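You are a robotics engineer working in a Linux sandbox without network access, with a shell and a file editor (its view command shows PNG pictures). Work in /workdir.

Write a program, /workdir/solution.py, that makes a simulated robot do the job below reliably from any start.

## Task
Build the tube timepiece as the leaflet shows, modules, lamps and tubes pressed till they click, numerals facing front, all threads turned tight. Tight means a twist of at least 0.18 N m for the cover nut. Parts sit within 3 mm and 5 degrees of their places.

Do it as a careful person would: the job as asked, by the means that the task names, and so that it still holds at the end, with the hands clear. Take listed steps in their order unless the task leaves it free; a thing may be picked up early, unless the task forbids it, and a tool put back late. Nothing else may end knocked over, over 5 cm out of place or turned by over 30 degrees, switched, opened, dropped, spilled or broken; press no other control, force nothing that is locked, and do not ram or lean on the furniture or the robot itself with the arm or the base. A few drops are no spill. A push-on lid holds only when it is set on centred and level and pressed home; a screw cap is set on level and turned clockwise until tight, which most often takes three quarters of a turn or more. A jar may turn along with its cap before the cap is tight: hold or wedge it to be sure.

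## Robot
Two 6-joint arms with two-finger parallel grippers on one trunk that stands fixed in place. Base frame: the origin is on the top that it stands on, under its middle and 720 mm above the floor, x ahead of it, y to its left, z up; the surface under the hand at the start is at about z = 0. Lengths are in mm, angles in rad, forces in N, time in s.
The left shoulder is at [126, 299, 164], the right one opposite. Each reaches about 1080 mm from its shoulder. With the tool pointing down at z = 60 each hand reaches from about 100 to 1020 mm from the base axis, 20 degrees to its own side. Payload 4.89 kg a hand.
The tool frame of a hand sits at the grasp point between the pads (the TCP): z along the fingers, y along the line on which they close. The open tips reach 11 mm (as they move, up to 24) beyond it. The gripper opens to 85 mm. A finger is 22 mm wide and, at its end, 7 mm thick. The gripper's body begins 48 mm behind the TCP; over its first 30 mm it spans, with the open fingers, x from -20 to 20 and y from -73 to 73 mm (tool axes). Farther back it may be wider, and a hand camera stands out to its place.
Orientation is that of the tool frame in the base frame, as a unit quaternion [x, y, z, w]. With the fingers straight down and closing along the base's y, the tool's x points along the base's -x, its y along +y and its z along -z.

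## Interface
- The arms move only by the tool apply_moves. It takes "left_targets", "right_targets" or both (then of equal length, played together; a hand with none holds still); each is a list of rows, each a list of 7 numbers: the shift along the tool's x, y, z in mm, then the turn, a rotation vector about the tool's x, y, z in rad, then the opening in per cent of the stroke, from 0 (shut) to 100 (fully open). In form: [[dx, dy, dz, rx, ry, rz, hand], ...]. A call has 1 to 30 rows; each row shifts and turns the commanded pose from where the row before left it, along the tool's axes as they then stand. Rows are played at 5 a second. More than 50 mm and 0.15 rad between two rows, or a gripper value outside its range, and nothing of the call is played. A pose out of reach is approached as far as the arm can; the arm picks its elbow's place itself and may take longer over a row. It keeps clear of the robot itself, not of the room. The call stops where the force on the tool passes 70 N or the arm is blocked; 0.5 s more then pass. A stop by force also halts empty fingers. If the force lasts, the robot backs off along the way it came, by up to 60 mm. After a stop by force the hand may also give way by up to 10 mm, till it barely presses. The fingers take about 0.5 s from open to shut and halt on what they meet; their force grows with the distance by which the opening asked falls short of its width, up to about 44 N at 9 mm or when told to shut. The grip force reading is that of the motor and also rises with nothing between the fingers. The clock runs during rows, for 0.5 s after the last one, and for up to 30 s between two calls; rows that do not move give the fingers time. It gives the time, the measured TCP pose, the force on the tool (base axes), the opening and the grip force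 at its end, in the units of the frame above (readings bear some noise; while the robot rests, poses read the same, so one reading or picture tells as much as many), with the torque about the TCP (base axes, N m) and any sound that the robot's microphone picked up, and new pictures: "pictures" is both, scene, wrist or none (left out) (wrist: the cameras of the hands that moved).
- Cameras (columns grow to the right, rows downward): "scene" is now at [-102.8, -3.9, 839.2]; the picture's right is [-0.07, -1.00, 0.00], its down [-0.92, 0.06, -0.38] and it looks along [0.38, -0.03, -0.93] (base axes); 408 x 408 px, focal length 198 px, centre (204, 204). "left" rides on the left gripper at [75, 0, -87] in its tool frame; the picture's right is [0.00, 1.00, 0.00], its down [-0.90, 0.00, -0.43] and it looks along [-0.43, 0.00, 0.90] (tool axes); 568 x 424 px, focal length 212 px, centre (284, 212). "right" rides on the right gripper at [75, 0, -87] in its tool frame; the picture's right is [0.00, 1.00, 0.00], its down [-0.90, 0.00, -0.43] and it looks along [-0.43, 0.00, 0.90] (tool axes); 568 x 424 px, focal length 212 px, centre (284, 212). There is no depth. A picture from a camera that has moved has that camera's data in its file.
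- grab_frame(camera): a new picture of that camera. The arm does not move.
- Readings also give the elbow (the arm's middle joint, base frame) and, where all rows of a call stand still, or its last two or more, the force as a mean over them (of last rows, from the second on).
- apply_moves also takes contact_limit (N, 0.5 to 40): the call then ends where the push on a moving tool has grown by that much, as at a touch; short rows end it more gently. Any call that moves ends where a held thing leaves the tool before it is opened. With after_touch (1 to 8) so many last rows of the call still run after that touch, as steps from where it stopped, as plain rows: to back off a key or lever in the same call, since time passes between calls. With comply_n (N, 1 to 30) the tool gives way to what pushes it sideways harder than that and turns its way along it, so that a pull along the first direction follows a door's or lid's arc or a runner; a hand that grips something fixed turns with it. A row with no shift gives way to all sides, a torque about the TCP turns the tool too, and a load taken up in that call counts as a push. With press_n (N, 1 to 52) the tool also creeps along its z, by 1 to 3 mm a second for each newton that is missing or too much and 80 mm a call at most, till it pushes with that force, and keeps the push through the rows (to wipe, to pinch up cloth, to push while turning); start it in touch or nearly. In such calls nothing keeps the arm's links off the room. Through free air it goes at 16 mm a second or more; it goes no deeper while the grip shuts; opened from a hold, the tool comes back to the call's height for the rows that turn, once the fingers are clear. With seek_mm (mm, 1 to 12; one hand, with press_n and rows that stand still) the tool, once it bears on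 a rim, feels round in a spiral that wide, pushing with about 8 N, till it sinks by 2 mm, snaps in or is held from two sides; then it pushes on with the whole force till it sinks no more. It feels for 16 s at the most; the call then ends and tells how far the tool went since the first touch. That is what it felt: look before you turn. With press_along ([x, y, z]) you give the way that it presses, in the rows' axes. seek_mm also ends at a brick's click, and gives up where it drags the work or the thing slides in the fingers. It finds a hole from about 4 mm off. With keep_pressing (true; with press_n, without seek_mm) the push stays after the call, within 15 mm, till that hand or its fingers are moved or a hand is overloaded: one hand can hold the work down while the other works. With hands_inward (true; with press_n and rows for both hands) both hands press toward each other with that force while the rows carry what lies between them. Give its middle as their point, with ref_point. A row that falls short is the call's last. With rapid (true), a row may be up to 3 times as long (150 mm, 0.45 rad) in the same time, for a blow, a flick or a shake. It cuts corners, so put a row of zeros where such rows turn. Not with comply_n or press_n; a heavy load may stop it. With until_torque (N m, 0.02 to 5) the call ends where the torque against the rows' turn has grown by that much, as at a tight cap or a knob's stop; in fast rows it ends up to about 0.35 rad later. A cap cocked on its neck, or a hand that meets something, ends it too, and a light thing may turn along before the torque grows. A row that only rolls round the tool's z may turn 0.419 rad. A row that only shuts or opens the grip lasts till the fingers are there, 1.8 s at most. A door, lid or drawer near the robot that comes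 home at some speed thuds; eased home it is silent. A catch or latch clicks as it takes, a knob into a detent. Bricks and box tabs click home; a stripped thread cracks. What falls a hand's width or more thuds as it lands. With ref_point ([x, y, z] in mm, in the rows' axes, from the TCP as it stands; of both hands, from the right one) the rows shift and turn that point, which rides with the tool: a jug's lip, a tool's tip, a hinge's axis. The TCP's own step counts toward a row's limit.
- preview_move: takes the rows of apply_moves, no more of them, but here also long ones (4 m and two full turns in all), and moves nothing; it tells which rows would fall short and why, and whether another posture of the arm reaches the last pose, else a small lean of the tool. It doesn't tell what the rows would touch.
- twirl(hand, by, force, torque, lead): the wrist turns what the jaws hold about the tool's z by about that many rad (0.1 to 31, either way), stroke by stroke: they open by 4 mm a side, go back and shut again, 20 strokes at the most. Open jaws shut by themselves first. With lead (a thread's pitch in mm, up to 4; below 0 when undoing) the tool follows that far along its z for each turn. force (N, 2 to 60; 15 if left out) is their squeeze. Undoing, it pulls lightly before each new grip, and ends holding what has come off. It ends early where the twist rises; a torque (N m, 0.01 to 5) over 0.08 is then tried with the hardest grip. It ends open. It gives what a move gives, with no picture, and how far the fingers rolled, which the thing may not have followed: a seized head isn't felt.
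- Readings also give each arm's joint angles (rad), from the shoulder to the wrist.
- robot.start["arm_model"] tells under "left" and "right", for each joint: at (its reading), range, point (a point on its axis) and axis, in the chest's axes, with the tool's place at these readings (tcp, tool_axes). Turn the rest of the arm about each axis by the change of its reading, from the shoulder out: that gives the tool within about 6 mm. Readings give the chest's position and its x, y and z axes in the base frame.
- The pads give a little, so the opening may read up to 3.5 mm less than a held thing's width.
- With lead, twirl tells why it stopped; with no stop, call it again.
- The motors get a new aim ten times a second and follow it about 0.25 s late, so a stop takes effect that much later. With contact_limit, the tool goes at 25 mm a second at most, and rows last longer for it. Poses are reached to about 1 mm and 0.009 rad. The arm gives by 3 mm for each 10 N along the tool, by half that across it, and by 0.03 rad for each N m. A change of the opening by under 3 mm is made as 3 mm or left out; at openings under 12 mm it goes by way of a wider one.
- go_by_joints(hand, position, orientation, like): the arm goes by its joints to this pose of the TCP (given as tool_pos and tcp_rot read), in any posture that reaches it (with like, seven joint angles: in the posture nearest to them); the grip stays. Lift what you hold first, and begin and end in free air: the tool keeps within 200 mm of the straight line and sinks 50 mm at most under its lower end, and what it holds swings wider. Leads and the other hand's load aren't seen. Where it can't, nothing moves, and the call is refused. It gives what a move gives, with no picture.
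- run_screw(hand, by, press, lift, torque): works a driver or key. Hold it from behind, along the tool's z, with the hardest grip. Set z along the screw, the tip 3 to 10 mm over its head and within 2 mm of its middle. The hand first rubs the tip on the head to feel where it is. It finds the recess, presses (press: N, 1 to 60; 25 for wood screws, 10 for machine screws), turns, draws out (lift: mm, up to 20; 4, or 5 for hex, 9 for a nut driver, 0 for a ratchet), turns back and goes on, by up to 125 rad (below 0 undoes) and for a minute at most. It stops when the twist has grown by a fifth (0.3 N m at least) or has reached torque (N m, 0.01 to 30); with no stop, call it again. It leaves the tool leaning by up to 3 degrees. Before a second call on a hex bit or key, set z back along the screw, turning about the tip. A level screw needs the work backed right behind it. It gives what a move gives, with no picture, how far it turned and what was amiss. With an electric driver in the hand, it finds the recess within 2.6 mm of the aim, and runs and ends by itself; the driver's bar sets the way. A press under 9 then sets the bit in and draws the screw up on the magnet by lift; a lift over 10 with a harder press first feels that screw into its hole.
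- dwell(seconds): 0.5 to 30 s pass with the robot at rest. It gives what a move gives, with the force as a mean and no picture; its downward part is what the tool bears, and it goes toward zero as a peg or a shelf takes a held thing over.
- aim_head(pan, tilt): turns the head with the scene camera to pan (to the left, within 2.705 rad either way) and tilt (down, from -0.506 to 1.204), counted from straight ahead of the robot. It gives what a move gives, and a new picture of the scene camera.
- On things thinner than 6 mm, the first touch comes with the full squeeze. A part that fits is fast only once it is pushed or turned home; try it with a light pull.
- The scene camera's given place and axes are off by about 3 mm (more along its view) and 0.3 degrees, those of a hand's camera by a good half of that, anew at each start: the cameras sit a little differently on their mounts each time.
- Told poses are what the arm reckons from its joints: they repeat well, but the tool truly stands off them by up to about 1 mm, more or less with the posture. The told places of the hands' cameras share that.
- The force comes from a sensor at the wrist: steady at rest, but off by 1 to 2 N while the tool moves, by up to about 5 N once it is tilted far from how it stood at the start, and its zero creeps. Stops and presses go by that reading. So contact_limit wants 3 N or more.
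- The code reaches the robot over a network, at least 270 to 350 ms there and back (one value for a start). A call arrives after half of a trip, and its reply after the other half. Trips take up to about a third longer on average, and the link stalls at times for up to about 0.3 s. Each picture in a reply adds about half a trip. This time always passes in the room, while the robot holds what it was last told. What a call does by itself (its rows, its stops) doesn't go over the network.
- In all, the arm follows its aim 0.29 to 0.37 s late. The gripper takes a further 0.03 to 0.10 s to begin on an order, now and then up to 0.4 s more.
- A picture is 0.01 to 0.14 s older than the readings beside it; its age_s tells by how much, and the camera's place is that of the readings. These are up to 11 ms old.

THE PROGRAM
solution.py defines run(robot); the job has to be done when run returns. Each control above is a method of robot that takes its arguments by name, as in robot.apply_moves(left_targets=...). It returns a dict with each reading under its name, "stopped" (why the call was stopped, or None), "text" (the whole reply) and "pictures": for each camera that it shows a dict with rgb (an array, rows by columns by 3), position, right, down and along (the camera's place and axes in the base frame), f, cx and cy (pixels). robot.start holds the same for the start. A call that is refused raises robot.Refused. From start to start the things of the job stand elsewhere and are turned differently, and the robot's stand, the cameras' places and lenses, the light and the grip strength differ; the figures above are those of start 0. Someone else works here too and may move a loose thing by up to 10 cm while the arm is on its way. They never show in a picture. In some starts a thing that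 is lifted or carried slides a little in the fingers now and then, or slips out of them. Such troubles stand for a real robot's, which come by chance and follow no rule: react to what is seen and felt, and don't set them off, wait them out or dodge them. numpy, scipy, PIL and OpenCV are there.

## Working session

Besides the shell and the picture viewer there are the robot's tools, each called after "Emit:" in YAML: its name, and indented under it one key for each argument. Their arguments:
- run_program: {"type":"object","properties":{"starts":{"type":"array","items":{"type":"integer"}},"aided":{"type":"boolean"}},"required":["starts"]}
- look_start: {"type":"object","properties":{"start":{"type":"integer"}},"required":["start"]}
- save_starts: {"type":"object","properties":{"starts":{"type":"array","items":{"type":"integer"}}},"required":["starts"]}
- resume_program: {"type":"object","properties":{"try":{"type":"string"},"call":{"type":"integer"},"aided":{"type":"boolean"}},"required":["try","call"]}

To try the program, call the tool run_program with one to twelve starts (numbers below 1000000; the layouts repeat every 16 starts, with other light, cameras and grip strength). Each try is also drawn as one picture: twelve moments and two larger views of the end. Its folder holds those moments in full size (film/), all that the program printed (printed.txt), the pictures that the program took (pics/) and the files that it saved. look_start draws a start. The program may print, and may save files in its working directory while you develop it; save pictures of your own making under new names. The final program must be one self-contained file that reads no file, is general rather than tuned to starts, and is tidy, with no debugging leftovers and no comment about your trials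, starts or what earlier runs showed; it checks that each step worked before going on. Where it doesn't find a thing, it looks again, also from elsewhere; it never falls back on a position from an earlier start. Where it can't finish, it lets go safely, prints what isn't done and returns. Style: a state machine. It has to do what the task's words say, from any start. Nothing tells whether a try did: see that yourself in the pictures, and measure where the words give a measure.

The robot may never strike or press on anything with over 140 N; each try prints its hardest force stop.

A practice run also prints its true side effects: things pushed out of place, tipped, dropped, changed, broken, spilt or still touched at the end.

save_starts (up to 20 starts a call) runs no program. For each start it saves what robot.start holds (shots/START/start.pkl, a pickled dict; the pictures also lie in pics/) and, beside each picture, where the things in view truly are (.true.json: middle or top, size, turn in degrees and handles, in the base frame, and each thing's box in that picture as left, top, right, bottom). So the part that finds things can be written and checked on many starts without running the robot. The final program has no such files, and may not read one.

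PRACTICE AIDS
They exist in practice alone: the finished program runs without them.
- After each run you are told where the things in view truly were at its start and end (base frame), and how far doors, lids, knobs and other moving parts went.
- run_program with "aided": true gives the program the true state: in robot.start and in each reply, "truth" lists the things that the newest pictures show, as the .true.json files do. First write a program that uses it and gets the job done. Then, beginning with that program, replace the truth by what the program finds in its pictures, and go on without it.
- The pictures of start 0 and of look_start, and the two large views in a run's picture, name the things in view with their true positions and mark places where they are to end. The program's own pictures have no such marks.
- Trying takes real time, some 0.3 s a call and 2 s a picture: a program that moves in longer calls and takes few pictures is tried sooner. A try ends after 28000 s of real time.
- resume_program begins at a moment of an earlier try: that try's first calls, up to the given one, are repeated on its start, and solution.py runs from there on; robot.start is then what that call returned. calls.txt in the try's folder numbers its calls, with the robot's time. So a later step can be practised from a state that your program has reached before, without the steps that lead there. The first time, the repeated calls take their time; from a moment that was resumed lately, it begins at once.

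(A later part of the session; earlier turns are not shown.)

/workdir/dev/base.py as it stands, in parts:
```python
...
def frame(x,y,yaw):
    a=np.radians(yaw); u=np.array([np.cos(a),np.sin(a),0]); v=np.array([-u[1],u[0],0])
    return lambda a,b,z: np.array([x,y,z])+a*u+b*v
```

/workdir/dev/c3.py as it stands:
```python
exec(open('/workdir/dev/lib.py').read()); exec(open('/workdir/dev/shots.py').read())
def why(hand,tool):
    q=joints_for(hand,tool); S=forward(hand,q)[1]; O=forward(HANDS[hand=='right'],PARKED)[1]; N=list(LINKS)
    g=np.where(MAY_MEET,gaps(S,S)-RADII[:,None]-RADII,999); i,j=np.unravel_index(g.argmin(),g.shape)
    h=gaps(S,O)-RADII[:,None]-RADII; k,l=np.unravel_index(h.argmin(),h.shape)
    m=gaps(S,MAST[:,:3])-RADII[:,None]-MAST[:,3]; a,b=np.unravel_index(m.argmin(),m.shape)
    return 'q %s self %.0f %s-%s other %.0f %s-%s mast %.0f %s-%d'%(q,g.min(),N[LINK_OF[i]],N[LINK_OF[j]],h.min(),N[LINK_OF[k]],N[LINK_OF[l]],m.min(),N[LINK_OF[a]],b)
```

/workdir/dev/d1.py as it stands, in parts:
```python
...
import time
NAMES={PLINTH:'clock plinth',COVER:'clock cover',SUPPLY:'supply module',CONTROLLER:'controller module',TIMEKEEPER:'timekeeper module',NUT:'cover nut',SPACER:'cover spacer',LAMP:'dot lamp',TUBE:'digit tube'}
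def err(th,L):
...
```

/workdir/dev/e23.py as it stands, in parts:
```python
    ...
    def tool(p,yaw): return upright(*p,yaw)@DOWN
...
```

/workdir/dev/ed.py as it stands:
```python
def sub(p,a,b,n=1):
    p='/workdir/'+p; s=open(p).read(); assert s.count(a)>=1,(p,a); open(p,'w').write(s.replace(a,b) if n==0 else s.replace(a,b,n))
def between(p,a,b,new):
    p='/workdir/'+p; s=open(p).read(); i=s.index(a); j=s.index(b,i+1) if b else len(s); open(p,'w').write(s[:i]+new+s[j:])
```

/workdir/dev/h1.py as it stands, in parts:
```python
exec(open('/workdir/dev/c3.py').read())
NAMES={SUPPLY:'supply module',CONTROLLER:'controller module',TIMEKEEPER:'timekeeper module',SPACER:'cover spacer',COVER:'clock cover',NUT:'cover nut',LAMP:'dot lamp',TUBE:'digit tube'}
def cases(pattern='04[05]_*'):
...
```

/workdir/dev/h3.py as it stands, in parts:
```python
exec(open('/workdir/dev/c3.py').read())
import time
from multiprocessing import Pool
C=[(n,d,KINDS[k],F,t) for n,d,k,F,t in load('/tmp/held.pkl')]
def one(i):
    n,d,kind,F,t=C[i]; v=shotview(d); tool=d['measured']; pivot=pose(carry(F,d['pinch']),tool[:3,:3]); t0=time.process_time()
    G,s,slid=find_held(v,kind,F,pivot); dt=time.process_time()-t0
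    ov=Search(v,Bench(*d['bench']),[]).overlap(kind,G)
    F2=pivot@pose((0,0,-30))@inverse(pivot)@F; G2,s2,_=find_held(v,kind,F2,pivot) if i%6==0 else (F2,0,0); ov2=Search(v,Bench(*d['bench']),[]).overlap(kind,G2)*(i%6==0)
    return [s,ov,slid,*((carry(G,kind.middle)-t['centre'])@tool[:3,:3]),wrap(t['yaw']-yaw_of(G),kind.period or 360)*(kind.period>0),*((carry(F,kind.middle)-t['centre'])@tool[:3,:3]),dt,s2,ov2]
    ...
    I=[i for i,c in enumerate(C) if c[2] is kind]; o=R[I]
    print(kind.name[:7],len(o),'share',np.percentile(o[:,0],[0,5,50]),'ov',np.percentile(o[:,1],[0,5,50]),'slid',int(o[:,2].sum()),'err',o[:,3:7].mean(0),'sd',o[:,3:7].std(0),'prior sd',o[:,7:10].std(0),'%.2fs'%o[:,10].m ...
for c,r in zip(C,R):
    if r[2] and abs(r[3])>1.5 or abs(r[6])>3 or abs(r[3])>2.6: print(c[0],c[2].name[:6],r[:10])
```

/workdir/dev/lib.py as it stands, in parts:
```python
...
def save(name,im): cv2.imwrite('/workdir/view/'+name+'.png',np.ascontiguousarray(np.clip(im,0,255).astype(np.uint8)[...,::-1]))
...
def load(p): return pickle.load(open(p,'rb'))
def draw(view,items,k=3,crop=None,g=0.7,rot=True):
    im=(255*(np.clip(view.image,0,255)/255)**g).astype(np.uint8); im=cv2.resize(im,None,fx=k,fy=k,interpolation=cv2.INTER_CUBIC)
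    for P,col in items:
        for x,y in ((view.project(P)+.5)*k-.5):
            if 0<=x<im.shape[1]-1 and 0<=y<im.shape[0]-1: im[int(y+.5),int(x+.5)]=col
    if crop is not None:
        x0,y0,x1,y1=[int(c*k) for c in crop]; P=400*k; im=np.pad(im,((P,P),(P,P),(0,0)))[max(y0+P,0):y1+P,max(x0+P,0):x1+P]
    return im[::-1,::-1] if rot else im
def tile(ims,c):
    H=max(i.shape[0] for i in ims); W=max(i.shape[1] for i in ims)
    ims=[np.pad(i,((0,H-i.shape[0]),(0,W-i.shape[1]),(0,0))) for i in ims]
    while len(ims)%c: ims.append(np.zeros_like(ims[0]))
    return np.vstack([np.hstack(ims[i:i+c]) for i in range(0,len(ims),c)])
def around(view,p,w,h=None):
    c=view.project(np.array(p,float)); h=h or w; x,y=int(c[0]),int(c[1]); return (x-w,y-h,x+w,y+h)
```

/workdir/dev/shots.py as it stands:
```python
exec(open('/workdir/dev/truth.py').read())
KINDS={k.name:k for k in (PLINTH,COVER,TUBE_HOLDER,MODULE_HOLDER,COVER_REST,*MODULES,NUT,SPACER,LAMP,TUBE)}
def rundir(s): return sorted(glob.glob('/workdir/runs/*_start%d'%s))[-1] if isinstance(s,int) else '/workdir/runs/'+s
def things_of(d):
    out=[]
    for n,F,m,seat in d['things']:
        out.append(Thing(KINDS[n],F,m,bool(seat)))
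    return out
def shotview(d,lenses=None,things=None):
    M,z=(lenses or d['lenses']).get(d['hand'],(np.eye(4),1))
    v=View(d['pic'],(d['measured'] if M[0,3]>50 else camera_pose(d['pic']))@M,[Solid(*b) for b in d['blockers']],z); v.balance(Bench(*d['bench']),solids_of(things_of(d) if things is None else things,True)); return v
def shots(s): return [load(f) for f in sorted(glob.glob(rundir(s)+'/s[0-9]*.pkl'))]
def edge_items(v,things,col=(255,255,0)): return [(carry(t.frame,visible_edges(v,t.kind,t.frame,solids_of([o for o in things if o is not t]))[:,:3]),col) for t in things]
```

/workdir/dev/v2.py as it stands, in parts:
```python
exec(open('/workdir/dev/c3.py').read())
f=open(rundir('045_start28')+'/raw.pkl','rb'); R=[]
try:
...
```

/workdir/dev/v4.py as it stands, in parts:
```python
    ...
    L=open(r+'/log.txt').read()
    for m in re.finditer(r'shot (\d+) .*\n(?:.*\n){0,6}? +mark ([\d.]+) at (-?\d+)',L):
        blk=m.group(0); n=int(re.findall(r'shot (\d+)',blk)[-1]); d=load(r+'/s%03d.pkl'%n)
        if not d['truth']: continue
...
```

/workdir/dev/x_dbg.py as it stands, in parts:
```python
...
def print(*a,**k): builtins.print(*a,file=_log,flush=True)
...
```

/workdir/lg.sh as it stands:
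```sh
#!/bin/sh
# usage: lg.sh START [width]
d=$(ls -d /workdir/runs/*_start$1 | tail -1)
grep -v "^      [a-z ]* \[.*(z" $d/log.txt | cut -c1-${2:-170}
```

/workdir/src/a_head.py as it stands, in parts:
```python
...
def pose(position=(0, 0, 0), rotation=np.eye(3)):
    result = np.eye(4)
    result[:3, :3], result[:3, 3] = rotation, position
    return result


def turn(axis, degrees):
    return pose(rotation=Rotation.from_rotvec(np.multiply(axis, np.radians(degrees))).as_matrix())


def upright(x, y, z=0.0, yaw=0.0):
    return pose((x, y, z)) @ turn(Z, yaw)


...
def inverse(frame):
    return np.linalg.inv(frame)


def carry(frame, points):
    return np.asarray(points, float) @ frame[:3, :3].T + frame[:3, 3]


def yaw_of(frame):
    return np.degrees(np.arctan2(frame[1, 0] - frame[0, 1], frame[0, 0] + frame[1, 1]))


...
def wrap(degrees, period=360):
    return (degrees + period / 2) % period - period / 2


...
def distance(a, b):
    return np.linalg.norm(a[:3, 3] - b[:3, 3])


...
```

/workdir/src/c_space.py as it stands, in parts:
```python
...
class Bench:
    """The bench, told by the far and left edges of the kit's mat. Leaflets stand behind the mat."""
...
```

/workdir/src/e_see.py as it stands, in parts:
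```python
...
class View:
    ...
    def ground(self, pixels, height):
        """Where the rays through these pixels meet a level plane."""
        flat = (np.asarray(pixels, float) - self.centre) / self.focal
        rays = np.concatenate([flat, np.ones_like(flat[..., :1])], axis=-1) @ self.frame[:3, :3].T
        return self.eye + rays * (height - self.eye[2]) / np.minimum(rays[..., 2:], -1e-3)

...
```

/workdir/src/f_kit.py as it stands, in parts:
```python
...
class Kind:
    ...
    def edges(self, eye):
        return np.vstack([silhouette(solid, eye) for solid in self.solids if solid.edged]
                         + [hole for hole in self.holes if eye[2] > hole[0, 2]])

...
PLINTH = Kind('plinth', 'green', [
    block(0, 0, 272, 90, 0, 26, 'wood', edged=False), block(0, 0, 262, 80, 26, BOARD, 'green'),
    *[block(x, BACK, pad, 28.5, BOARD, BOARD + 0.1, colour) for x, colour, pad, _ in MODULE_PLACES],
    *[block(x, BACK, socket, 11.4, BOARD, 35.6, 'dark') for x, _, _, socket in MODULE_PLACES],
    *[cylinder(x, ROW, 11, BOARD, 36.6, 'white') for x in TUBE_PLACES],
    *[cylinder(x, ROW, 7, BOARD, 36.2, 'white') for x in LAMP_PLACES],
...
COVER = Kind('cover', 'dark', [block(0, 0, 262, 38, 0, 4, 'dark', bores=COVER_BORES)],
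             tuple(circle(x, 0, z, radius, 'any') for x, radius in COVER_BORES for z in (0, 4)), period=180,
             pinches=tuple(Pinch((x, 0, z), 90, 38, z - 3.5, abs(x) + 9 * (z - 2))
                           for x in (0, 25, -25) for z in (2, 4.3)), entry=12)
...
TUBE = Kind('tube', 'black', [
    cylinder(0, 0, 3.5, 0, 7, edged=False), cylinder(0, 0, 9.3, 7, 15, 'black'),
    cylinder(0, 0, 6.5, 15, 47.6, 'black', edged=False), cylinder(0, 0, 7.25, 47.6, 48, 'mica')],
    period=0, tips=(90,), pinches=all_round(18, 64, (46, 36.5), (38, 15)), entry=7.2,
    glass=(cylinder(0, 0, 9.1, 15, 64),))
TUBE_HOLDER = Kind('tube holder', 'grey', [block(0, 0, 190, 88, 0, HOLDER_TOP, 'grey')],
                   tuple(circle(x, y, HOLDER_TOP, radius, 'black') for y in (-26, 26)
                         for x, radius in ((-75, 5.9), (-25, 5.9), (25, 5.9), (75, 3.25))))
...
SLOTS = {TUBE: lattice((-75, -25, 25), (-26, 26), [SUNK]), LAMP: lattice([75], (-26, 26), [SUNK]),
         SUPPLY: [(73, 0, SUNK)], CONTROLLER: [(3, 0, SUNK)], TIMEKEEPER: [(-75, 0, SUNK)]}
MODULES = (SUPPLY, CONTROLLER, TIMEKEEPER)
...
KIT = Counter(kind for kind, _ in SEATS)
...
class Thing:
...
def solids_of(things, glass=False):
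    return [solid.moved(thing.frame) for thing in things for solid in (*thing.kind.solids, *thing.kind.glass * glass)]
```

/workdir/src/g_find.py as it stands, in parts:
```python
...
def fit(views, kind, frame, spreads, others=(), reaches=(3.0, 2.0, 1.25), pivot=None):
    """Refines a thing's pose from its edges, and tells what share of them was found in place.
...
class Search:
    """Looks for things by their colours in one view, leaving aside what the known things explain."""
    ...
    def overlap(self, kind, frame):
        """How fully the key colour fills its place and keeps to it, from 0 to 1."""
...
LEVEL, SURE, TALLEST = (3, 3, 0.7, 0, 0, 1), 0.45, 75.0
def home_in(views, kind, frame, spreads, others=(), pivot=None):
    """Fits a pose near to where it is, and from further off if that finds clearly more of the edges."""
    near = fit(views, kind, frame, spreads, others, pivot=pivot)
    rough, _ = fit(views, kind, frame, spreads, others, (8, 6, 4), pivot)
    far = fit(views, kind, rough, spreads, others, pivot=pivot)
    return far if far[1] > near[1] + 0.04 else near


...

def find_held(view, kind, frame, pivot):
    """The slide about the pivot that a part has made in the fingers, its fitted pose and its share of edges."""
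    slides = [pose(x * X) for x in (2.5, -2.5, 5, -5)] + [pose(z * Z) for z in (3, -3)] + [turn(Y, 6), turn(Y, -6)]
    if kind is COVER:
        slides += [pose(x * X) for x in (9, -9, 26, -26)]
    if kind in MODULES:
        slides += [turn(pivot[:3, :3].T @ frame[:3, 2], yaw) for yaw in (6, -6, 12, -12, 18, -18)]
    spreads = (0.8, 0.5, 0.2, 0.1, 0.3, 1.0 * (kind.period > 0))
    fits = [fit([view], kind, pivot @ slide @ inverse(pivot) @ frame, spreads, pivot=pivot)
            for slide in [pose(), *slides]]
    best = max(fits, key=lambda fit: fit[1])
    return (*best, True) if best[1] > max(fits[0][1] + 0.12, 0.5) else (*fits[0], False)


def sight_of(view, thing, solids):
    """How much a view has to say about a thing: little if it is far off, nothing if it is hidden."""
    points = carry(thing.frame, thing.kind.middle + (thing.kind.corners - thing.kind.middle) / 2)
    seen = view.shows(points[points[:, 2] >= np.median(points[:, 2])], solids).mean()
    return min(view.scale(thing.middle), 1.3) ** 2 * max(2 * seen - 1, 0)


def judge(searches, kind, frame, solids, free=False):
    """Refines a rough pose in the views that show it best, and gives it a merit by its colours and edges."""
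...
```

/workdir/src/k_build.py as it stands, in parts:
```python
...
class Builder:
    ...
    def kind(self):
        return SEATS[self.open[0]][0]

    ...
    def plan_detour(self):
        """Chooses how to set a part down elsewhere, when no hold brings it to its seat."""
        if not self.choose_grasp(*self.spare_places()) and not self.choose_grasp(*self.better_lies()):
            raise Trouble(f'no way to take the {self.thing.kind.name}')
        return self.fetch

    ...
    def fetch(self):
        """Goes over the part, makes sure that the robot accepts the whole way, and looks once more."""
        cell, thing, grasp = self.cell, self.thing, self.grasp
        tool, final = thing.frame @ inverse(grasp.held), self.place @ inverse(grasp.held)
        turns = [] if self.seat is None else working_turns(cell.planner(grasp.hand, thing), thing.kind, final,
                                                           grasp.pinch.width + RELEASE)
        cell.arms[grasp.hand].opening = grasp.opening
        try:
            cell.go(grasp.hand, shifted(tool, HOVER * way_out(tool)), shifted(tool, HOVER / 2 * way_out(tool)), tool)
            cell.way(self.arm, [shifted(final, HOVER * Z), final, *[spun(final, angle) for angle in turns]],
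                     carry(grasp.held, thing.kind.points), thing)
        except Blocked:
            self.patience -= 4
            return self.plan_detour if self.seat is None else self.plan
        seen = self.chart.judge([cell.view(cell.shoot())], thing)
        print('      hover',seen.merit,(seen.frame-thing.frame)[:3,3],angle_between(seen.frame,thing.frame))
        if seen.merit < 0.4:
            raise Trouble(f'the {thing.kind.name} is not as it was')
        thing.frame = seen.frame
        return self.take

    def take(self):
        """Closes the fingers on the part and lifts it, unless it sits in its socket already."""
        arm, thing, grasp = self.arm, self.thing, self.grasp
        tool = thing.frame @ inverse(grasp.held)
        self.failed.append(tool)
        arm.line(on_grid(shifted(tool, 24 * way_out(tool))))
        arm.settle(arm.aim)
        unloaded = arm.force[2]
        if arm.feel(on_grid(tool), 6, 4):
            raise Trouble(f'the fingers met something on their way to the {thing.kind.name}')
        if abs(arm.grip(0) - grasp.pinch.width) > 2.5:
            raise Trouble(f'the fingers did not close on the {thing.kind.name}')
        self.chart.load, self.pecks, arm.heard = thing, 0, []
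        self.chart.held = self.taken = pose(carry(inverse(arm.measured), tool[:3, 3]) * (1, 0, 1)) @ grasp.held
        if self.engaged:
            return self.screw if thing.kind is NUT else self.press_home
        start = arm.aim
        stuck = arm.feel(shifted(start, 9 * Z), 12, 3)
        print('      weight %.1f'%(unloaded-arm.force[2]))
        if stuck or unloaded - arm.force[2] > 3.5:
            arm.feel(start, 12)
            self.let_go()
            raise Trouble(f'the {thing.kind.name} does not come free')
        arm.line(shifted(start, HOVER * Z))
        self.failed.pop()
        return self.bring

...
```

```bash
cd /workdir && cat > /tmp/e.py <<'E'
exec(open('/workdir/dev/ed.py').read())
between('src/g_find.py','def find_held','def sight_of','''def find_held(view, kind, frame, pivot):
    """A part's pose in the fingers, and its share of edges. It counts as slid only if it fits clearly better so."""
    def attempt(slide, doubt):
        found, share = fit([view], kind, pivot @ slide @ inverse(pivot) @ frame,
                           (0.8, 0.5, 0.2, 0.1, 0.3, 2 * (kind.period > 0)), pivot=pivot)
        return share - doubt if share > 0.4 or not doubt else 0, found, share

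    slides = [pose(x * X) for x in (2.5, -2.5, 5, -5, 9, -9, 26, -26)[:8 if kind is COVER else 4]]
    attempts = [attempt(pose(), 0), *[attempt(slide, 0.12) for slide in (*slides, turn(Y, 6), turn(Y, -6))]]
    if kind in MODULES:
        attempts += [attempt(turn(frame[:3, 2] @ pivot[:3, :3], yaw), 0.03) for yaw in (5, -5, 10, -10, 16, -16)]
    return max(attempts, key=lambda result: result[0])[1:]


''')
sub('dev/h3.py',"G,s,slid=find_held(v,kind,F,pivot);","G,s=find_held(v,kind,F,pivot); slid=distance(G,F)>1.8;")
sub('dev/h3.py',"G2,s2,_=find_held(v,kind,F2,pivot) if i%6==0 else (F2,0,0)","G2,s2=find_held(v,kind,F2,pivot) if i%6==0 else (F2,0)")
sub('dev/h3.py',"'ov',np.percentile(o[:,1],[0,5,50])","'max',np.percentile(o[:,:2].max(1),[0,1,5])")
sub('dev/h3.py',"if r[2] and abs(r[3])>1.5 or abs(r[6])>3 or abs(r[3])>2.6:","if (abs(r[6])>3 or abs(r[3])>1.9) and abs(r[5])<1.5:")
E
python3 /tmp/e.py; python3 dev/h3.py | cut -c1-230 | head -40
```

```text
supply  88 share [0.47 0.54 0.69] max [0.5  0.51 0.54] slid 13 err [ 0.37  0.1   0.15 -0.18] sd [0.71 0.55 0.86 1.01] prior sd [1.07 0.42 0.89] 0.11s neg [0.29 0.07]
control 67 share [0.41 0.52 0.72] max [0.41 0.45 0.52] slid 0 err [0.54 0.08 0.46 0.05] sd [0.6  0.56 0.48 0.83] prior sd [0.63 0.5  0.48] 0.10s neg [0.33 0.  ]
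timekee 100 share [0.55 0.62 0.75] max [0.55 0.58 0.62] slid 9 err [0.38 0.08 0.35 1.38] sd [0.62 0.59 0.68 3.82] prior sd [0.49 0.35 0.71] 0.10s neg [0.29 0.  ]
spacer 93 share [0.66 0.76 0.92] max [0.66 0.76 0.83] slid 0 err [ 0.38 -0.12  0.29  0.  ] sd [0.58 0.46 0.47 0.  ] prior sd [0.6  0.43 0.48] 0.03s neg [0.06 0.16]
cover 36 share [0.45 0.62 0.74] max [0.73 0.73 0.74] slid 3 err [ 0.24 -0.01  0.62  0.13] sd [0.55 0.53 0.75 0.26] prior sd [6.11 0.43 0.8 ] 0.30s neg [0.25 0.41]
nut 243 share [0.05 0.12 0.54] max [0.05 0.08 0.12] slid 71 err [ 0.83 -0.07  1.72  0.  ] sd [1.03 0.49 9.86 0.  ] prior sd [1.41 0.36 9.88] 0.05s neg [0.21 0.57]
lamp 68 share [0.5  0.62 0.76] max [0.6  0.62 0.64] slid 1 err [0.4  0.02 1.28 0.  ] sd [0.47 0.48 0.34 0.  ] prior sd [0.5  0.4  0.35] 0.04s neg [0.1 0. ]
tube 265 share [0.14 0.27 0.57] max [0.36 0.36 0.38] slid 42 err [ 0.39 -0.01 -0.23  0.  ] sd [0.99 0.52 2.16 0.  ] prior sd [0.63 0.43 2.16] 0.05s neg [0.42 0.5 ]
040_start16/032 timeke [ 0.55  0.26  0.    1.36 -0.72  0.7   3.42  1.25 -0.53  0.67]
040_start18/028 timeke [ 0.58  0.25  0.    0.87 -0.25 -0.04  4.17  0.71 -0.15 -0.08]
040_start19/028 supply [ 0.65  0.5   0.    1.92  0.33 -1.47  1.67  1.18 -0.14 -1.4 ]
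040_start19/042 timeke [ 0.74  0.23  0.    0.25  0.37  0.08  4.76  0.32  0.12 -0.02]
040_start19/046 spacer [ 0.96  0.94  0.    2.47 -0.36 -1.16  0.    1.98 -0.54 -1.21]
040_start23/061 nut [ 0.61  0.89  0.    2.29 -0.61 -1.    0.    0.76 -0.72 -1.06]
040_start23/062 nut [ 0.58  0.89  0.    2.36 -0.73 -0.71  0.    0.8  -0.8  -0.76]
040_start23/069 nut [ 0.63  0.91  1.    2.3  -0.58 -1.34  0.   -1.81 -0.62 -1.43]
040_start25/028 timeke [ 0.63  0.27  0.   -1.12 -0.13  0.15 18.27 -0.38 -0.27  0.05]
040_start27/031 timeke [0.77 0.24 0.   0.58 1.31 0.6  4.5  0.41 0.2  0.56]
040_start27/034 timeke [ 0.74  0.25  0.    0.18  0.73 -0.04  3.71 -0.07 -0.41 -0.1 ]
040_start27/055 cover [ 0.6   0.75  1.    2.16  0.3  -1.38  0.03  0.88  0.12 -2.89]
045_start22/030 timeke [ 0.69  0.23  0.   -0.31  0.45  0.66  9.15  0.41  0.33  0.62]
045_start26/029 timeke [ 0.62  0.25  0.    0.2  -0.16 -1.07  4.69 -0.34  0.2  -1.15]
045_start27/032 timeke [ 0.71  0.24  0.    0.7   0.95 -0.15  4.68  0.33  0.5  -0.21]
045_start27/033 timeke [ 0.67  0.25  0.    0.45  0.96 -0.06  4.61  0.07  0.45 -0.13]
045_start27/034 timeke [ 0.7   0.27  0.    2.04  1.05 -0.88  0.51  0.79  0.48 -0.96]
045_start27/037 timeke [ 0.71  0.24  0.    0.09  1.03  0.6   4.31 -0.02  0.52  0.55]
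045_start27/040 timeke [ 0.69  0.24  0.    0.37  0.4  -0.04  4.88 -0.09 -0.08 -0.14]
045_start30/023 contro [0.54 0.28 0.   0.37 1.08 0.27 3.19 0.83 1.45 0.26]
045_start30/068 nut [ 0.6   0.88  1.    2.13  0.19 -1.43 -0.    0.29  0.14 -1.54]
045_start30/082 nut [ 0.6   0.84  0.    1.93  0.24 -1.28 -0.    0.25  0.24 -1.44]
045_start31/031 timeke [ 0.74  0.26  0.    0.05  0.05 -0.02  5.86 -0.12 -0.01 -0.02]
045_start31/036 timeke [ 0.7   0.27  0.    0.49 -0.24  0.38  5.49  0.28 -0.33  0.43]
045_start31/046 timeke [ 0.75  0.31  0.    0.77 -0.52  0.06 -3.05 -0.26 -0.38  0.02]
045_start31/049 timeke [ 0.76  0.28  0.    0.01 -0.29  1.    4.31 -0.31 -0.34  1.03]
045_start31/050 timeke [ 0.76  0.28  0.   -0.31  0.15  0.9   4.59 -0.62  0.05  0.91]
045_start31/051 timeke [ 0.69  0.26  0.   -2.09  0.11 -0.01 25.59 -0.64  0.21 -0.  ]
045_start31/052 timeke [ 0.73  0.28  0.   -0.25  0.18  0.28  3.81 -0.67  0.08  0.3 ]
045_start31/053 timeke [ 0.71  0.28  0.   -0.62  0.39  0.53  4.16 -1.13  0.34  0.54]
045_start31/054 timeke [ 0.77  0.28  0.    0.13  0.15  0.32  4.81 -0.4   0.01  0.33]
```

```bash
cd /workdir && cat > dev/v1.py <<'E'
exec(open('/workdir/dev/c3.py').read())
C={n:(d,KINDS[k],F,t) for n,d,k,F,t in load('/tmp/held.pkl')}; ims=[]
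for n in '040_start25/028 045_start22/030 045_start27/032 040_start18/028 045_start31/027 045_start31/051'.split():
    d,kind,F,t=C[n]; v=shotview(d); tool=d['measured']; pivot=pose(carry(F,d['pinch']),tool[:3,:3]); G,s=find_held(v,kind,F,pivot)
    ims.append(draw(v,edge_items(v,[Thing(kind,F)],(0,255,0))+edge_items(v,[Thing(kind,G)]),4,around(v,carry(F,kind.middle),70,55)))
save('a',tile(ims,3))
E
python3 dev/v1.py
```

```text
(no output)
```

View /workdir/view/a.png

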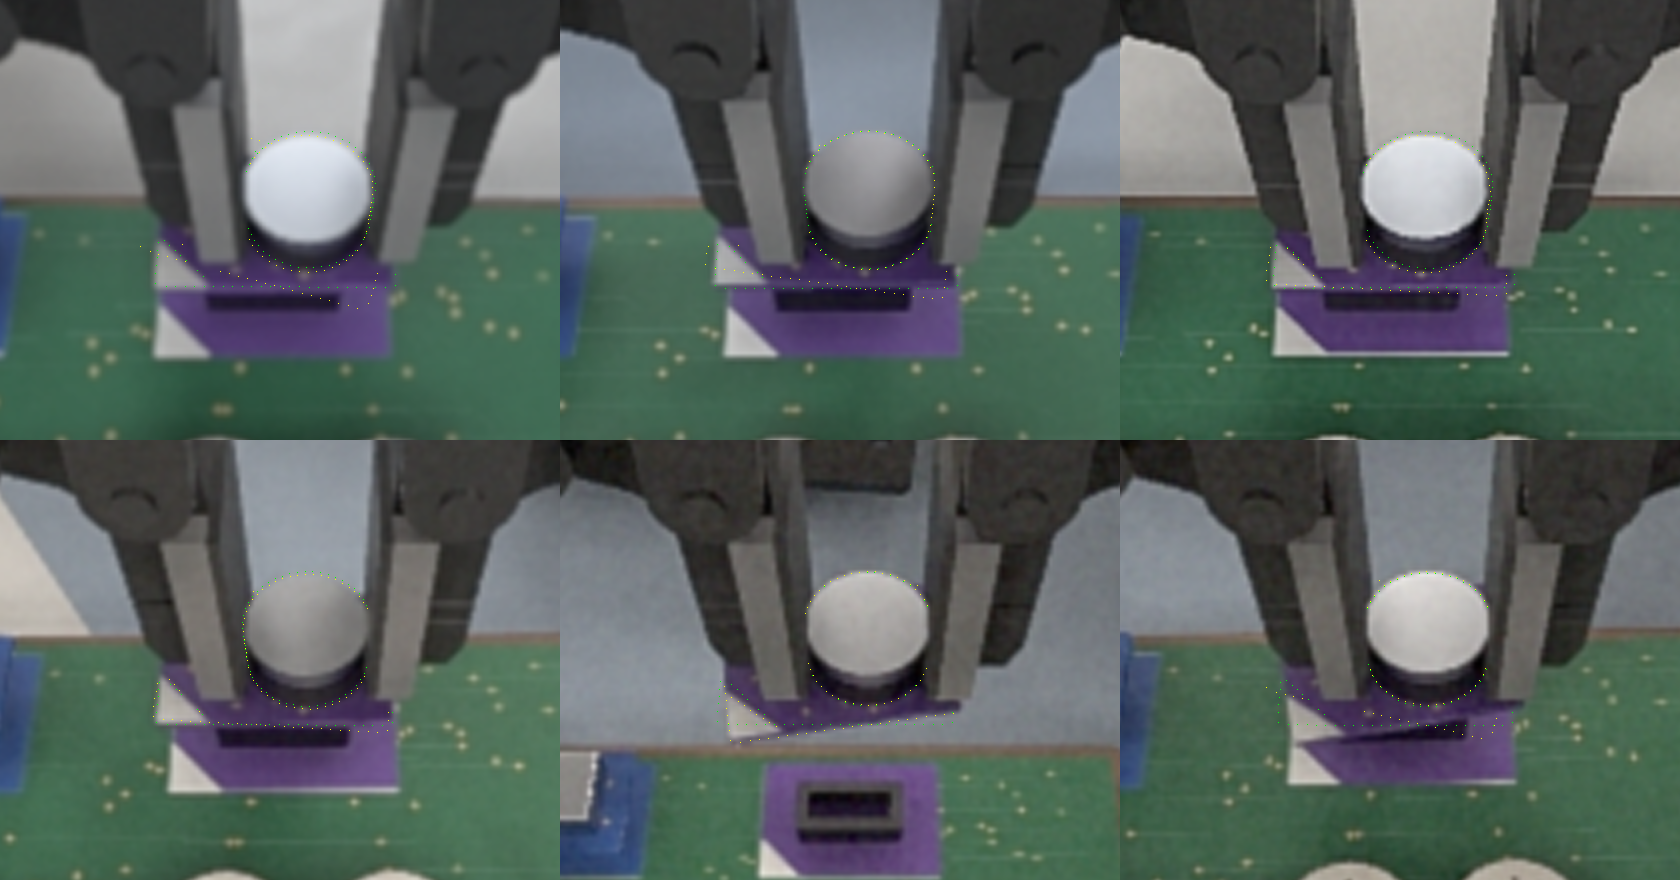

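```bash
cd /workdir && cat > /tmp/e.py <<'E'
exec(open('/workdir/dev/ed.py').read())
between('src/g_find.py','def find_held','def sight_of','''def find_held(view, kind, frame, pivot, turning):
    """A part's pose in the fingers, and its share of edges. It counts as slid only if it fits clearly better so.

    A turn about its own axis is looked for only on request, as it shows well only against a distant ground.
    """
    def attempt(slide, doubt):
        spreads = (0.8, 0.5, 0.2, 0.1, 0.3, (2 if turning else 0.4) * (kind.period > 0))
        found, share = fit([view], kind, pivot @ slide @ inverse(pivot) @ frame, spreads, pivot=pivot)
        return share - doubt if share > 0.4 or not doubt else 0, found, share

    slides = [pose(x * X) for x in (2.5, -2.5, 5, -5, 9, -9, 26, -26)[:8 if kind is COVER else 4]]
    attempts = [attempt(pose(), 0), *[attempt(slide, 0.12) for slide in (*slides, turn(Y, 6), turn(Y, -6))]]
    if turning and kind in MODULES:
        attempts += [attempt(turn(frame[:3, 2] @ pivot[:3, :3], yaw), 0.06) for yaw in (5, -5, 10, -10, 16, -16)]
    return max(attempts, key=lambda result: result[0])[1:]


''')
sub('dev/h3.py',"for n,d,k,F,t in load('/tmp/held.pkl')]","for n,d,k,F,t in load('/tmp/held.pkl') if F[2,3]>70]")
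sub('dev/h3.py',"pivot)","pivot,True)",0)
E
python3 /tmp/e.py; python3 dev/h3.py | cut -c1-230 | head -30
```

```text
multiprocessing.pool.RemoteTraceback: 
"""
Traceback (most recent call last):
  File "/workdir/dev/h3.py", line 9, in one
    F2=pivot@pose((0,0,-30))@inverse(pivot,True)@F; G2,s2=find_held(v,kind,F2,pivot,True) if i%6==0 else (F2,0); ov2=Search(v,Bench(*d['bench']),[]).overlap(kind,G2)*(i%6==0)
                             ~~~~~~~^^^^^^^^^^^^
TypeError: inverse() takes 1 positional argument but 2 were given
"""

The above exception was the direct cause of the following exception:

Traceback (most recent call last):
  File "/workdir/dev/h3.py", line 11, in <module>
    with Pool(2) as p: R=np.array(p.map(one,range(len(C))))
                                  ~~~~~^^^^^^^^^^^^^^^^^^^
TypeError: inverse() takes 1 positional argument but 2 were given
```

```bash
cd /workdir && sed -i 's/inverse(pivot,True)/inverse(pivot)/' dev/h3.py; python3 dev/h3.py | cut -c1-200 | head -30
```

```text
supply  21 share [0.66 0.72 0.82] max [0.75 0.76 0.79] slid 3 err [ 0.2   0.06  0.46 -0.09] sd [0.64 0.46 0.53 0.42] prior sd [1.18 0.35 0.58] 0.12s neg [0.28 0.04]
control 21 share [0.7  0.73 0.84] max [0.7  0.71 0.73] slid 0 err [0.36 0.05 0.6  0.08] sd [0.55 0.6  0.51 0.42] prior sd [0.55 0.54 0.52] 0.10s neg [0.32 0.  ]
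timekee 33 share [0.7  0.72 0.87] max [0.7  0.71 0.72] slid 9 err [ 0.52 -0.06  0.29  0.04] sd [0.56 0.56 0.64 0.59] prior sd [0.57 0.37 0.67] 0.10s neg [0.27 0.  ]
spacer 39 share [0.76 0.76 0.93] max [0.77 0.8  0.86] slid 0 err [ 0.29 -0.06  0.36  0.  ] sd [0.6  0.45 0.46 0.  ] prior sd [0.62 0.42 0.46] 0.03s neg [0. 0.]
cover 18 share [0.6  0.67 0.75] max [0.73 0.73 0.73] slid 2 err [ 0.21 -0.02  0.66  0.12] sd [0.64 0.56 0.57 0.27] prior sd [6.09 0.45 0.74] 0.30s neg [0.2 0.4]
nut 62 share [0.05 0.08 0.48] max [0.05 0.06 0.08] slid 0 err [ 0.39 -0.14  9.37  0.  ] sd [ 0.72  0.49 17.23  0.  ] prior sd [ 0.46  0.38 17.26] 0.05s neg [0.22 0.57]
lamp 25 share [0.6  0.65 0.73] max [0.6  0.61 0.65] slid 0 err [ 0.34 -0.04  1.31  0.  ] sd [0.38 0.43 0.29 0.  ] prior sd [0.38 0.35 0.29] 0.04s neg [0.06 0.  ]
tube 88 share [0.36 0.4  0.57] max [0.36 0.38 0.42] slid 12 err [0.04 0.06 0.33 0.  ] sd [1.17 0.54 1.47 0.  ] prior sd [0.51 0.46 1.48] 0.05s neg [0.39 0.42]
040_start19/046 spacer [ 0.96  0.94  0.    2.47 -0.36 -1.16  0.    1.98 -0.54 -1.21]
040_start27/055 cover [ 0.6   0.75  1.    2.16  0.3  -1.38  0.03  0.88  0.12 -2.89]
045_start30/082 nut [ 0.6   0.84  0.    1.93  0.24 -1.28 -0.    0.25  0.24 -1.44]
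```

```bash
cd /workdir && cat > dev/v5.py <<'E'
exec(open('/workdir/dev/c3.py').read())
C=[c for c in load('/tmp/held.pkl') if c[3][2,3]>70]; R=load('/tmp/R.pkl')
for c,r in zip(C,R):
    if c[2]=='tube' and (abs(r[3])>1.3 or r[2]): print(c[0],r[:6],r[7:10])
E
python3 dev/v5.py | head -24
```

```text
040_start30/097 [ 0.79  0.61  0.    1.64 -1.02 -1.58] [ 0.59 -0.72 -1.69]
045_start26/089 [ 0.65  0.46  1.   -1.56 -0.45 -0.39] [-0.45 -0.17 -0.3 ]
045_start26/107 [0.37 0.49 0.   1.5  0.19 0.13] [1.3  0.28 0.1 ]
045_start26/108 [0.39 0.5  0.   1.62 0.03 0.12] [1.3  0.28 0.1 ]
045_start26/109 [0.4  0.49 0.   1.52 0.1  0.12] [1.3  0.28 0.1 ]
045_start29/084 [ 0.43  0.34  1.   -1.73  0.54  3.33] [0.94 0.2  3.35]
045_start29/085 [ 0.51  0.33  1.   -1.97  0.53  3.45] [0.94 0.2  3.35]
045_start29/089 [ 0.36  0.35  0.   -1.34  0.19  3.36] [0.18 0.17 3.44]
045_start29/093 [ 0.46  0.35  1.   -3.01  0.61  3.78] [-0.13  0.27  3.82]
045_start29/098 [ 0.43  0.34  1.   -2.92  0.49  3.28] [0.01 0.17 3.31]
045_start29/100 [ 0.47  0.33  1.   -2.92  0.53  3.47] [-0.01  0.21  3.51]
045_start29/101 [ 0.47  0.33  1.   -2.89  0.54  3.46] [-0.01  0.21  3.51]
045_start29/104 [ 0.47  0.34  1.   -2.47  0.77  3.79] [0.47 0.47 3.82]
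045_start29/106 [ 0.45  0.33  1.   -2.37  0.48  3.19] [0.54 0.18 3.22]
045_start29/108 [ 0.47  0.34  1.   -2.79  0.25  4.26] [ 0.07 -0.07  4.31]
045_start29/109 [ 0.47  0.34  1.   -3.06  0.27  4.39] [ 0.07 -0.07  4.31]
045_start29/110 [ 0.49  0.34  1.   -2.81  0.22  4.26] [ 0.07 -0.07  4.31]
045_start30/103 [ 0.4   0.21  0.    1.45 -0.07 -0.18] [ 1.23 -0.17 -0.2 ]
```

```bash
cd /workdir && cat > dev/h4.py <<'E'
exec(open('/workdir/dev/c3.py').read())
from multiprocessing import Pool
C=[(n,d,KINDS[k],F,t) for n,d,k,F,t in load('/tmp/held.pkl') if '045_start29' not in n and '045_start28' not in n]
C=[c for c in C if np.linalg.norm(carry(inverse(things_of(c[1])[0].frame),c[3][:3,3])[:2]/(135,45),np.inf)<1][::2]
P2=replace(PLINTH,solids=[replace(PLINTH.solids[0],edged=True),*PLINTH.solids[1:]])
def one(i):
    n,d,kind,F,t=C[i]; v=shotview(d); th=things_of(d); P=th[0]; L=th[d['load']]
    T=[t for t in d['truth'] if t['name']=='clock plinth']
    if not T: return [0]*12
    T=upright(*T[0]['centre'][:2],0,T[0]['yaw']); p=carry(inverse(P.frame),F[:3,3])*(1,1,0)+36*Z
    S=solids_of([o for o in th if o is not P and o is not L]+[Thing(kind,F)],True); out=[]
    for K in (PLINTH,P2):
        G,s=home_in([v],K,upright(*P.frame[:2,3],0,yaw_of(P.frame)),LEVEL,S)
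        out+=[s,*((carry(G,p)-carry(T,p))@d['measured'][:3,:3]),wrap(yaw_of(G)-yaw_of(T)),np.linalg.norm((carry(G,p)-carry(P.frame,p))[:2])]
    return out
with Pool(2) as p: R=np.array(p.map(one,range(len(C))))
for kind in KIT:
    o=R[[i for i,c in enumerate(C) if c[2] is kind and R[i,0]]]
    for k in (0,6): print(kind.name[:7],len(o),'share',np.percentile(o[:,k],[0,5,50]),'err',o[:,k+1:k+5].mean(0),'sd',o[:,k+1:k+5].std(0),'step',np.percentile(o[:,k+5],[50,90,100]))
E
python3 dev/h4.py
```

```text
supply  42 share [0.8  0.81 0.84] err [ 0.42  0.16 -0.06 -0.03] sd [0.69 0.59 0.33 0.21] step [0.28 0.45 0.66]
supply  42 share [0.68 0.72 0.77] err [ 0.4   0.14  0.   -0.03] sd [0.7  0.61 0.36 0.21] step [0.27 0.46 0.65]
control 32 share [0.78 0.8  0.85] err [ 0.5   0.08 -0.08 -0.08] sd [0.61 0.5  0.26 0.33] step [0.2  0.7  1.28]
control 32 share [0.68 0.7  0.76] err [ 0.49  0.08 -0.04 -0.08] sd [0.61 0.5  0.29 0.33] step [0.2  0.6  1.29]
timekee 47 share [0.79 0.83 0.86] err [0.22 0.29 0.02 0.14] sd [0.57 0.46 0.32 0.42] step [0.3  0.72 1.25]
timekee 47 share [0.73 0.74 0.78] err [0.2  0.36 0.13 0.15] sd [0.57 0.49 0.38 0.42] step [0.29 0.71 1.23]
spacer 42 share [0.71 0.73 0.81] err [ 0.25 -0.18 -0.23 -0.06] sd [0.47 0.67 0.4  0.28] step [0.33 1.37 2.12]
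spacer 42 share [0.59 0.59 0.67] err [ 0.26 -0.19 -0.06 -0.06] sd [0.49 0.66 0.42 0.28] step [0.35 1.34 2.13]
cover 16 share [0.71 0.75 0.82] err [ 0.23 -0.14 -0.1  -0.13] sd [0.44 0.6  0.23 0.19] step [0.27 0.64 1.12]
cover 16 share [0.63 0.64 0.72] err [ 0.21 -0.15 -0.03 -0.13] sd [0.44 0.61 0.22 0.18] step [0.27 0.64 1.15]
nut 108 share [0.23 0.3  0.79] err [ 15.3  -13.2    0.13   8.2 ] sd [58.05 50.1   0.46 44.81] step [ 0.33  2.11 16.87]
nut 108 share [0.12 0.27 0.64] err [ 14.83 -13.24   0.93  11.5 ] sd [58.3  50.35  1.02 44.01] step [ 1.03  2.63 18.98]
lamp 28 share [0.55 0.56 0.61] err [ 0.13 -0.04 -0.06  0.  ] sd [0.45 0.52 0.27 0.32] step [0.32 0.71 0.94]
lamp 28 share [0.51 0.53 0.58] err [ 0.05 -0.01  0.26  0.02] sd [0.46 0.64 0.31 0.35] step [0.47 0.85 0.91]
tube 84 share [0.17 0.6  0.78] err [ 0.26 -0.39 -0.25 -0.01] sd [0.75 2.78 0.45 0.37] step [0.29 0.83 3.41]
tube 84 share [0.15 0.55 0.65] err [ 0.08 -0.43  0.54 -0.  ] sd [0.82 2.9  0.76 0.41] step [0.4  1.24 4.43]
```

```bash
cd /workdir && cat > dev/h5.py <<'E'
exec(open('/workdir/dev/c3.py').read())
from multiprocessing import Pool
J=[]
for r in sorted(glob.glob('/workdir/runs/04[05]_*')):
    F=sorted(glob.glob(r+'/s[0-9]*.pkl'))
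    if len(F)<16 or '045_start22' in r or '045_start18' in r: continue
    H=[t for t in things_of(load(F[14])) if t.kind is TUBE_HOLDER][0].frame
    J+=[(f,H) for f in F[3:14]+F[70::2]]
def one(j):
    f,H=j; d=load(f)
    if d['load'] or not d['truth'] or np.linalg.norm((d['measured']-H)[:2,3])>220: return []
    v=shotview(d); tubes=[np.array(t['centre']) for t in d['truth'] if t['name']=='digit tube']
    th=[t for t in things_of(d) if t.kind not in(TUBE,TUBE_HOLDER) or t.seated]+[Thing(TUBE_HOLDER,H)]
    slots=[H@pose(s) for s in SLOTS[TUBE]]; full=[any(np.linalg.norm(t[:2]-s[:2,3])<8 for t in tubes) for s in slots]
    out=[]
    for s,is_full in zip(slots,full):
        others=th+[Thing(TUBE,o) for o,k in zip(slots,full) if k and o is not s]
        sight=sight_of(v,Thing(TUBE,s),solids_of(others))
        if sight<0.3: continue
        S=Search(v,Bench(*d['bench']),others); t=judge([S],TUBE,s,solids_of(others)); ov=S.overlap(TUBE,t.frame)
        out.append((f[-20:-4],is_full,sight,t.merit,ov,2*t.merit-ov,distance(t.frame,s)))
    return out
with Pool(2) as p: R=sum(p.map(one,J),[])
for k in (1,0):
    o=np.array([r[2:] for r in R if r[1]==k]); q=[0,1,5,25,50,75,95,99,100]
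    print('full' if k else 'empty',len(o)); [print('  ',n,np.percentile(o[:,i],q)) for i,n in ((1,'merit'),(2,'ov'),(3,'share'),(4,'moved'))]
print([(r[0],np.round(r[2:],2)) for r in sorted([r for r in R if not r[1]],key=lambda r:-r[3])[:5]])
print([(r[0],np.round(r[2:],2)) for r in sorted([r for r in R if r[1]],key=lambda r:r[3])[:5]])
E
python3 dev/h5.py; grep -h "locate\|hover" runs/04[05]*/log.txt | awk '/locate/{k=$8} /hover/{printf "%s %.2f\n",k,$2}' | sort -k1,1 -k2,2n | awk '{if(c[$1]++<6)s[$1]=s[$1]" "$2} END{for(k in s)print k,c[k],s[k]}'
```

```text
full 759
   merit [0.22 0.35 0.46 0.6  0.68 0.75 0.83 0.86 0.89]
   ov [0.   0.03 0.11 0.33 0.48 0.6  0.76 0.82 0.84]
   share [0.31 0.46 0.7  0.84 0.89 0.94 0.98 1.   1.  ]
   moved [0.03 0.12 0.33 0.74 1.17 2.11 4.14 5.82 7.5 ]
empty 111
   merit [0.08 0.08 0.09 0.12 0.15 0.19 0.29 0.32 0.33]
   ov [0.02 0.02 0.04 0.11 0.16 0.23 0.37 0.47 0.5 ]
   share [0.06 0.07 0.1  0.12 0.14 0.17 0.22 0.26 0.3 ]
   moved [0.17 0.63 1.14 2.17 2.79 3.65 5.19 6.66 7.35]
[('045_start26/s098', array([1.65, 0.33, 0.48, 0.19, 3.41])), ('045_start30/s120', array([1.69, 0.32, 0.45, 0.19, 2.25])), ('045_start30/s120', array([1.66, 0.32, 0.5 , 0.13, 5.2 ])), ('040_start16/s116', array([1.58, 0.31, 0.41, 0.22, 4.46])), ('045_start30/s112', array([1.69, 0.29, 0.36, 0.23, 2.91]))]
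[('040_start16/s086', array([0.85, 0.22, 0.12, 0.33, 6.74])), ('040_start19/s086', array([0.92, 0.23, 0.15, 0.31, 4.23])), ('040_start16/s088', array([0.83, 0.29, 0.2 , 0.38, 0.99])), ('040_start23/s090', array([0.88, 0.3 , 0.22, 0.38, 1.16])), ('040_start20/s086', array([0.82, 0.32, 0.17, 0.48, 1.38]))]
supply 21  0.84 0.85 0.87 0.87 0.87 0.87
spacer 44  0.00 0.73 0.74 0.79 0.80 0.80
nut 41  0.78 0.79 0.80 0.80 0.81 0.81
tube 77  0.00 0.00 0.00 0.00 0.00 0.00
timekeeper 21  0.78 0.79 0.80 0.81 0.82 0.82
controller 22  0.68 0.70 0.72 0.73 0.73 0.73
lamp 33  0.81 0.82 0.84 0.87 0.87 0.87
cover 19  0.46 0.67 0.67 0.68 0.68 0.68
```

```bash
cd /workdir && ./lg.sh 22 150 | grep -B9 -m1 "not as it was" | cut -c1-150; ./lg.sh 22 150 | grep -B7 -m1 "did not close"; grep -l "hover 0.0 " runs/04*/log.txt; cat > dev/v1.py <<'E'
exec(open('/workdir/dev/c3.py').read())
import re
ims=[]
for r,key in (('045_start22','not as it was'),('045_start22','did not close'),('045_start26','no way to take')):
    L=open(rundir(r)+'/log.txt').read().split(key)[0]; n=int(re.findall(r'shot (\d+)',L)[-1]); d=load(rundir(r)+'/s%03d.pkl'%n)
    v=shotview(d); ims.append(draw(v,edge_items(v,things_of(d)),1.5,(84,0,484,300))); print(n,[(t['name'],t['centre'],t['tilt']) for t in d['truth'] if t['name'] in('digit tube','cover spacer')])
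save('a',tile(ims,3))
E
python3 dev/v1.py
```

```text
      mark 0.02 at 54
   shot 122 right t 1461.5 [279. 334. 113.] yaw -90 lean 3
      mark 0.00 at -59
   shot 123 right t 1474.5 [297. 309. 113.] yaw -165 lean 3
      mark 0.02 at 66
[read_tube] t 1474.5 call 777 cpu 2.1 tube [275.11 303.58   7.81] y-60 t0 m0.46
[plan_detour] t 1474.5 call 777 cpu 0.2 right seat None cost 0 lean 0/0 open 31
   shot 124 right t 1482.6 [275. 304. 124.] yaw 90 lean 0
      hover 0.016005097197727042 [4.22 7.24 0.  ] 0.0
fetch: the tube is not as it was
   shot 37 left t 423.6 [ 275. -310.   70.] yaw 0 lean 1
   shot 38 left t 430.5 [ 279. -307.   70.] yaw -105 lean 1
[locate] t 430.5 call 227 cpu 0.7 spacer [ 277.78 -309.89   -0.  ] y0 t0 m0.90
[plan] t 430.5 call 227 cpu 0.2 left seat 4 cost 2 lean 0/0 open 26
   shot 39 left t 440.8 [ 278. -310.   81.] yaw 90 lean 0
      hover 0.9099561947691557 [0.01 0.09 0.  ] 0.0
[take] t 446.9 call 236 cpu 0.0 
take: the fingers did not close on the spacer
runs/040_start27/log.txt
runs/045_start22/log.txtTraceback (most recent call last):
  File "/workdir/dev/v1.py", line 6, in <module>
    v=shotview(d); ims.append(draw(v,edge_items(v,things_of(d)),1.5,(84,0,484,300))); print(n,[(t['name'],t['centre'],t['tilt']) for t in d['truth'] if t['name'] in('digit tube','cover spacer')])
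                              ~~~~^^^^^^^^^^^^^^^^^^^^^^^^^^^^^^^^^^^^^^^^^^^^^^^^^
  File "<string>", line 13, in draw
    raise TypeError('`pad_width` must be of integral type.')
TypeError: `pad_width` must be of integral type.
```

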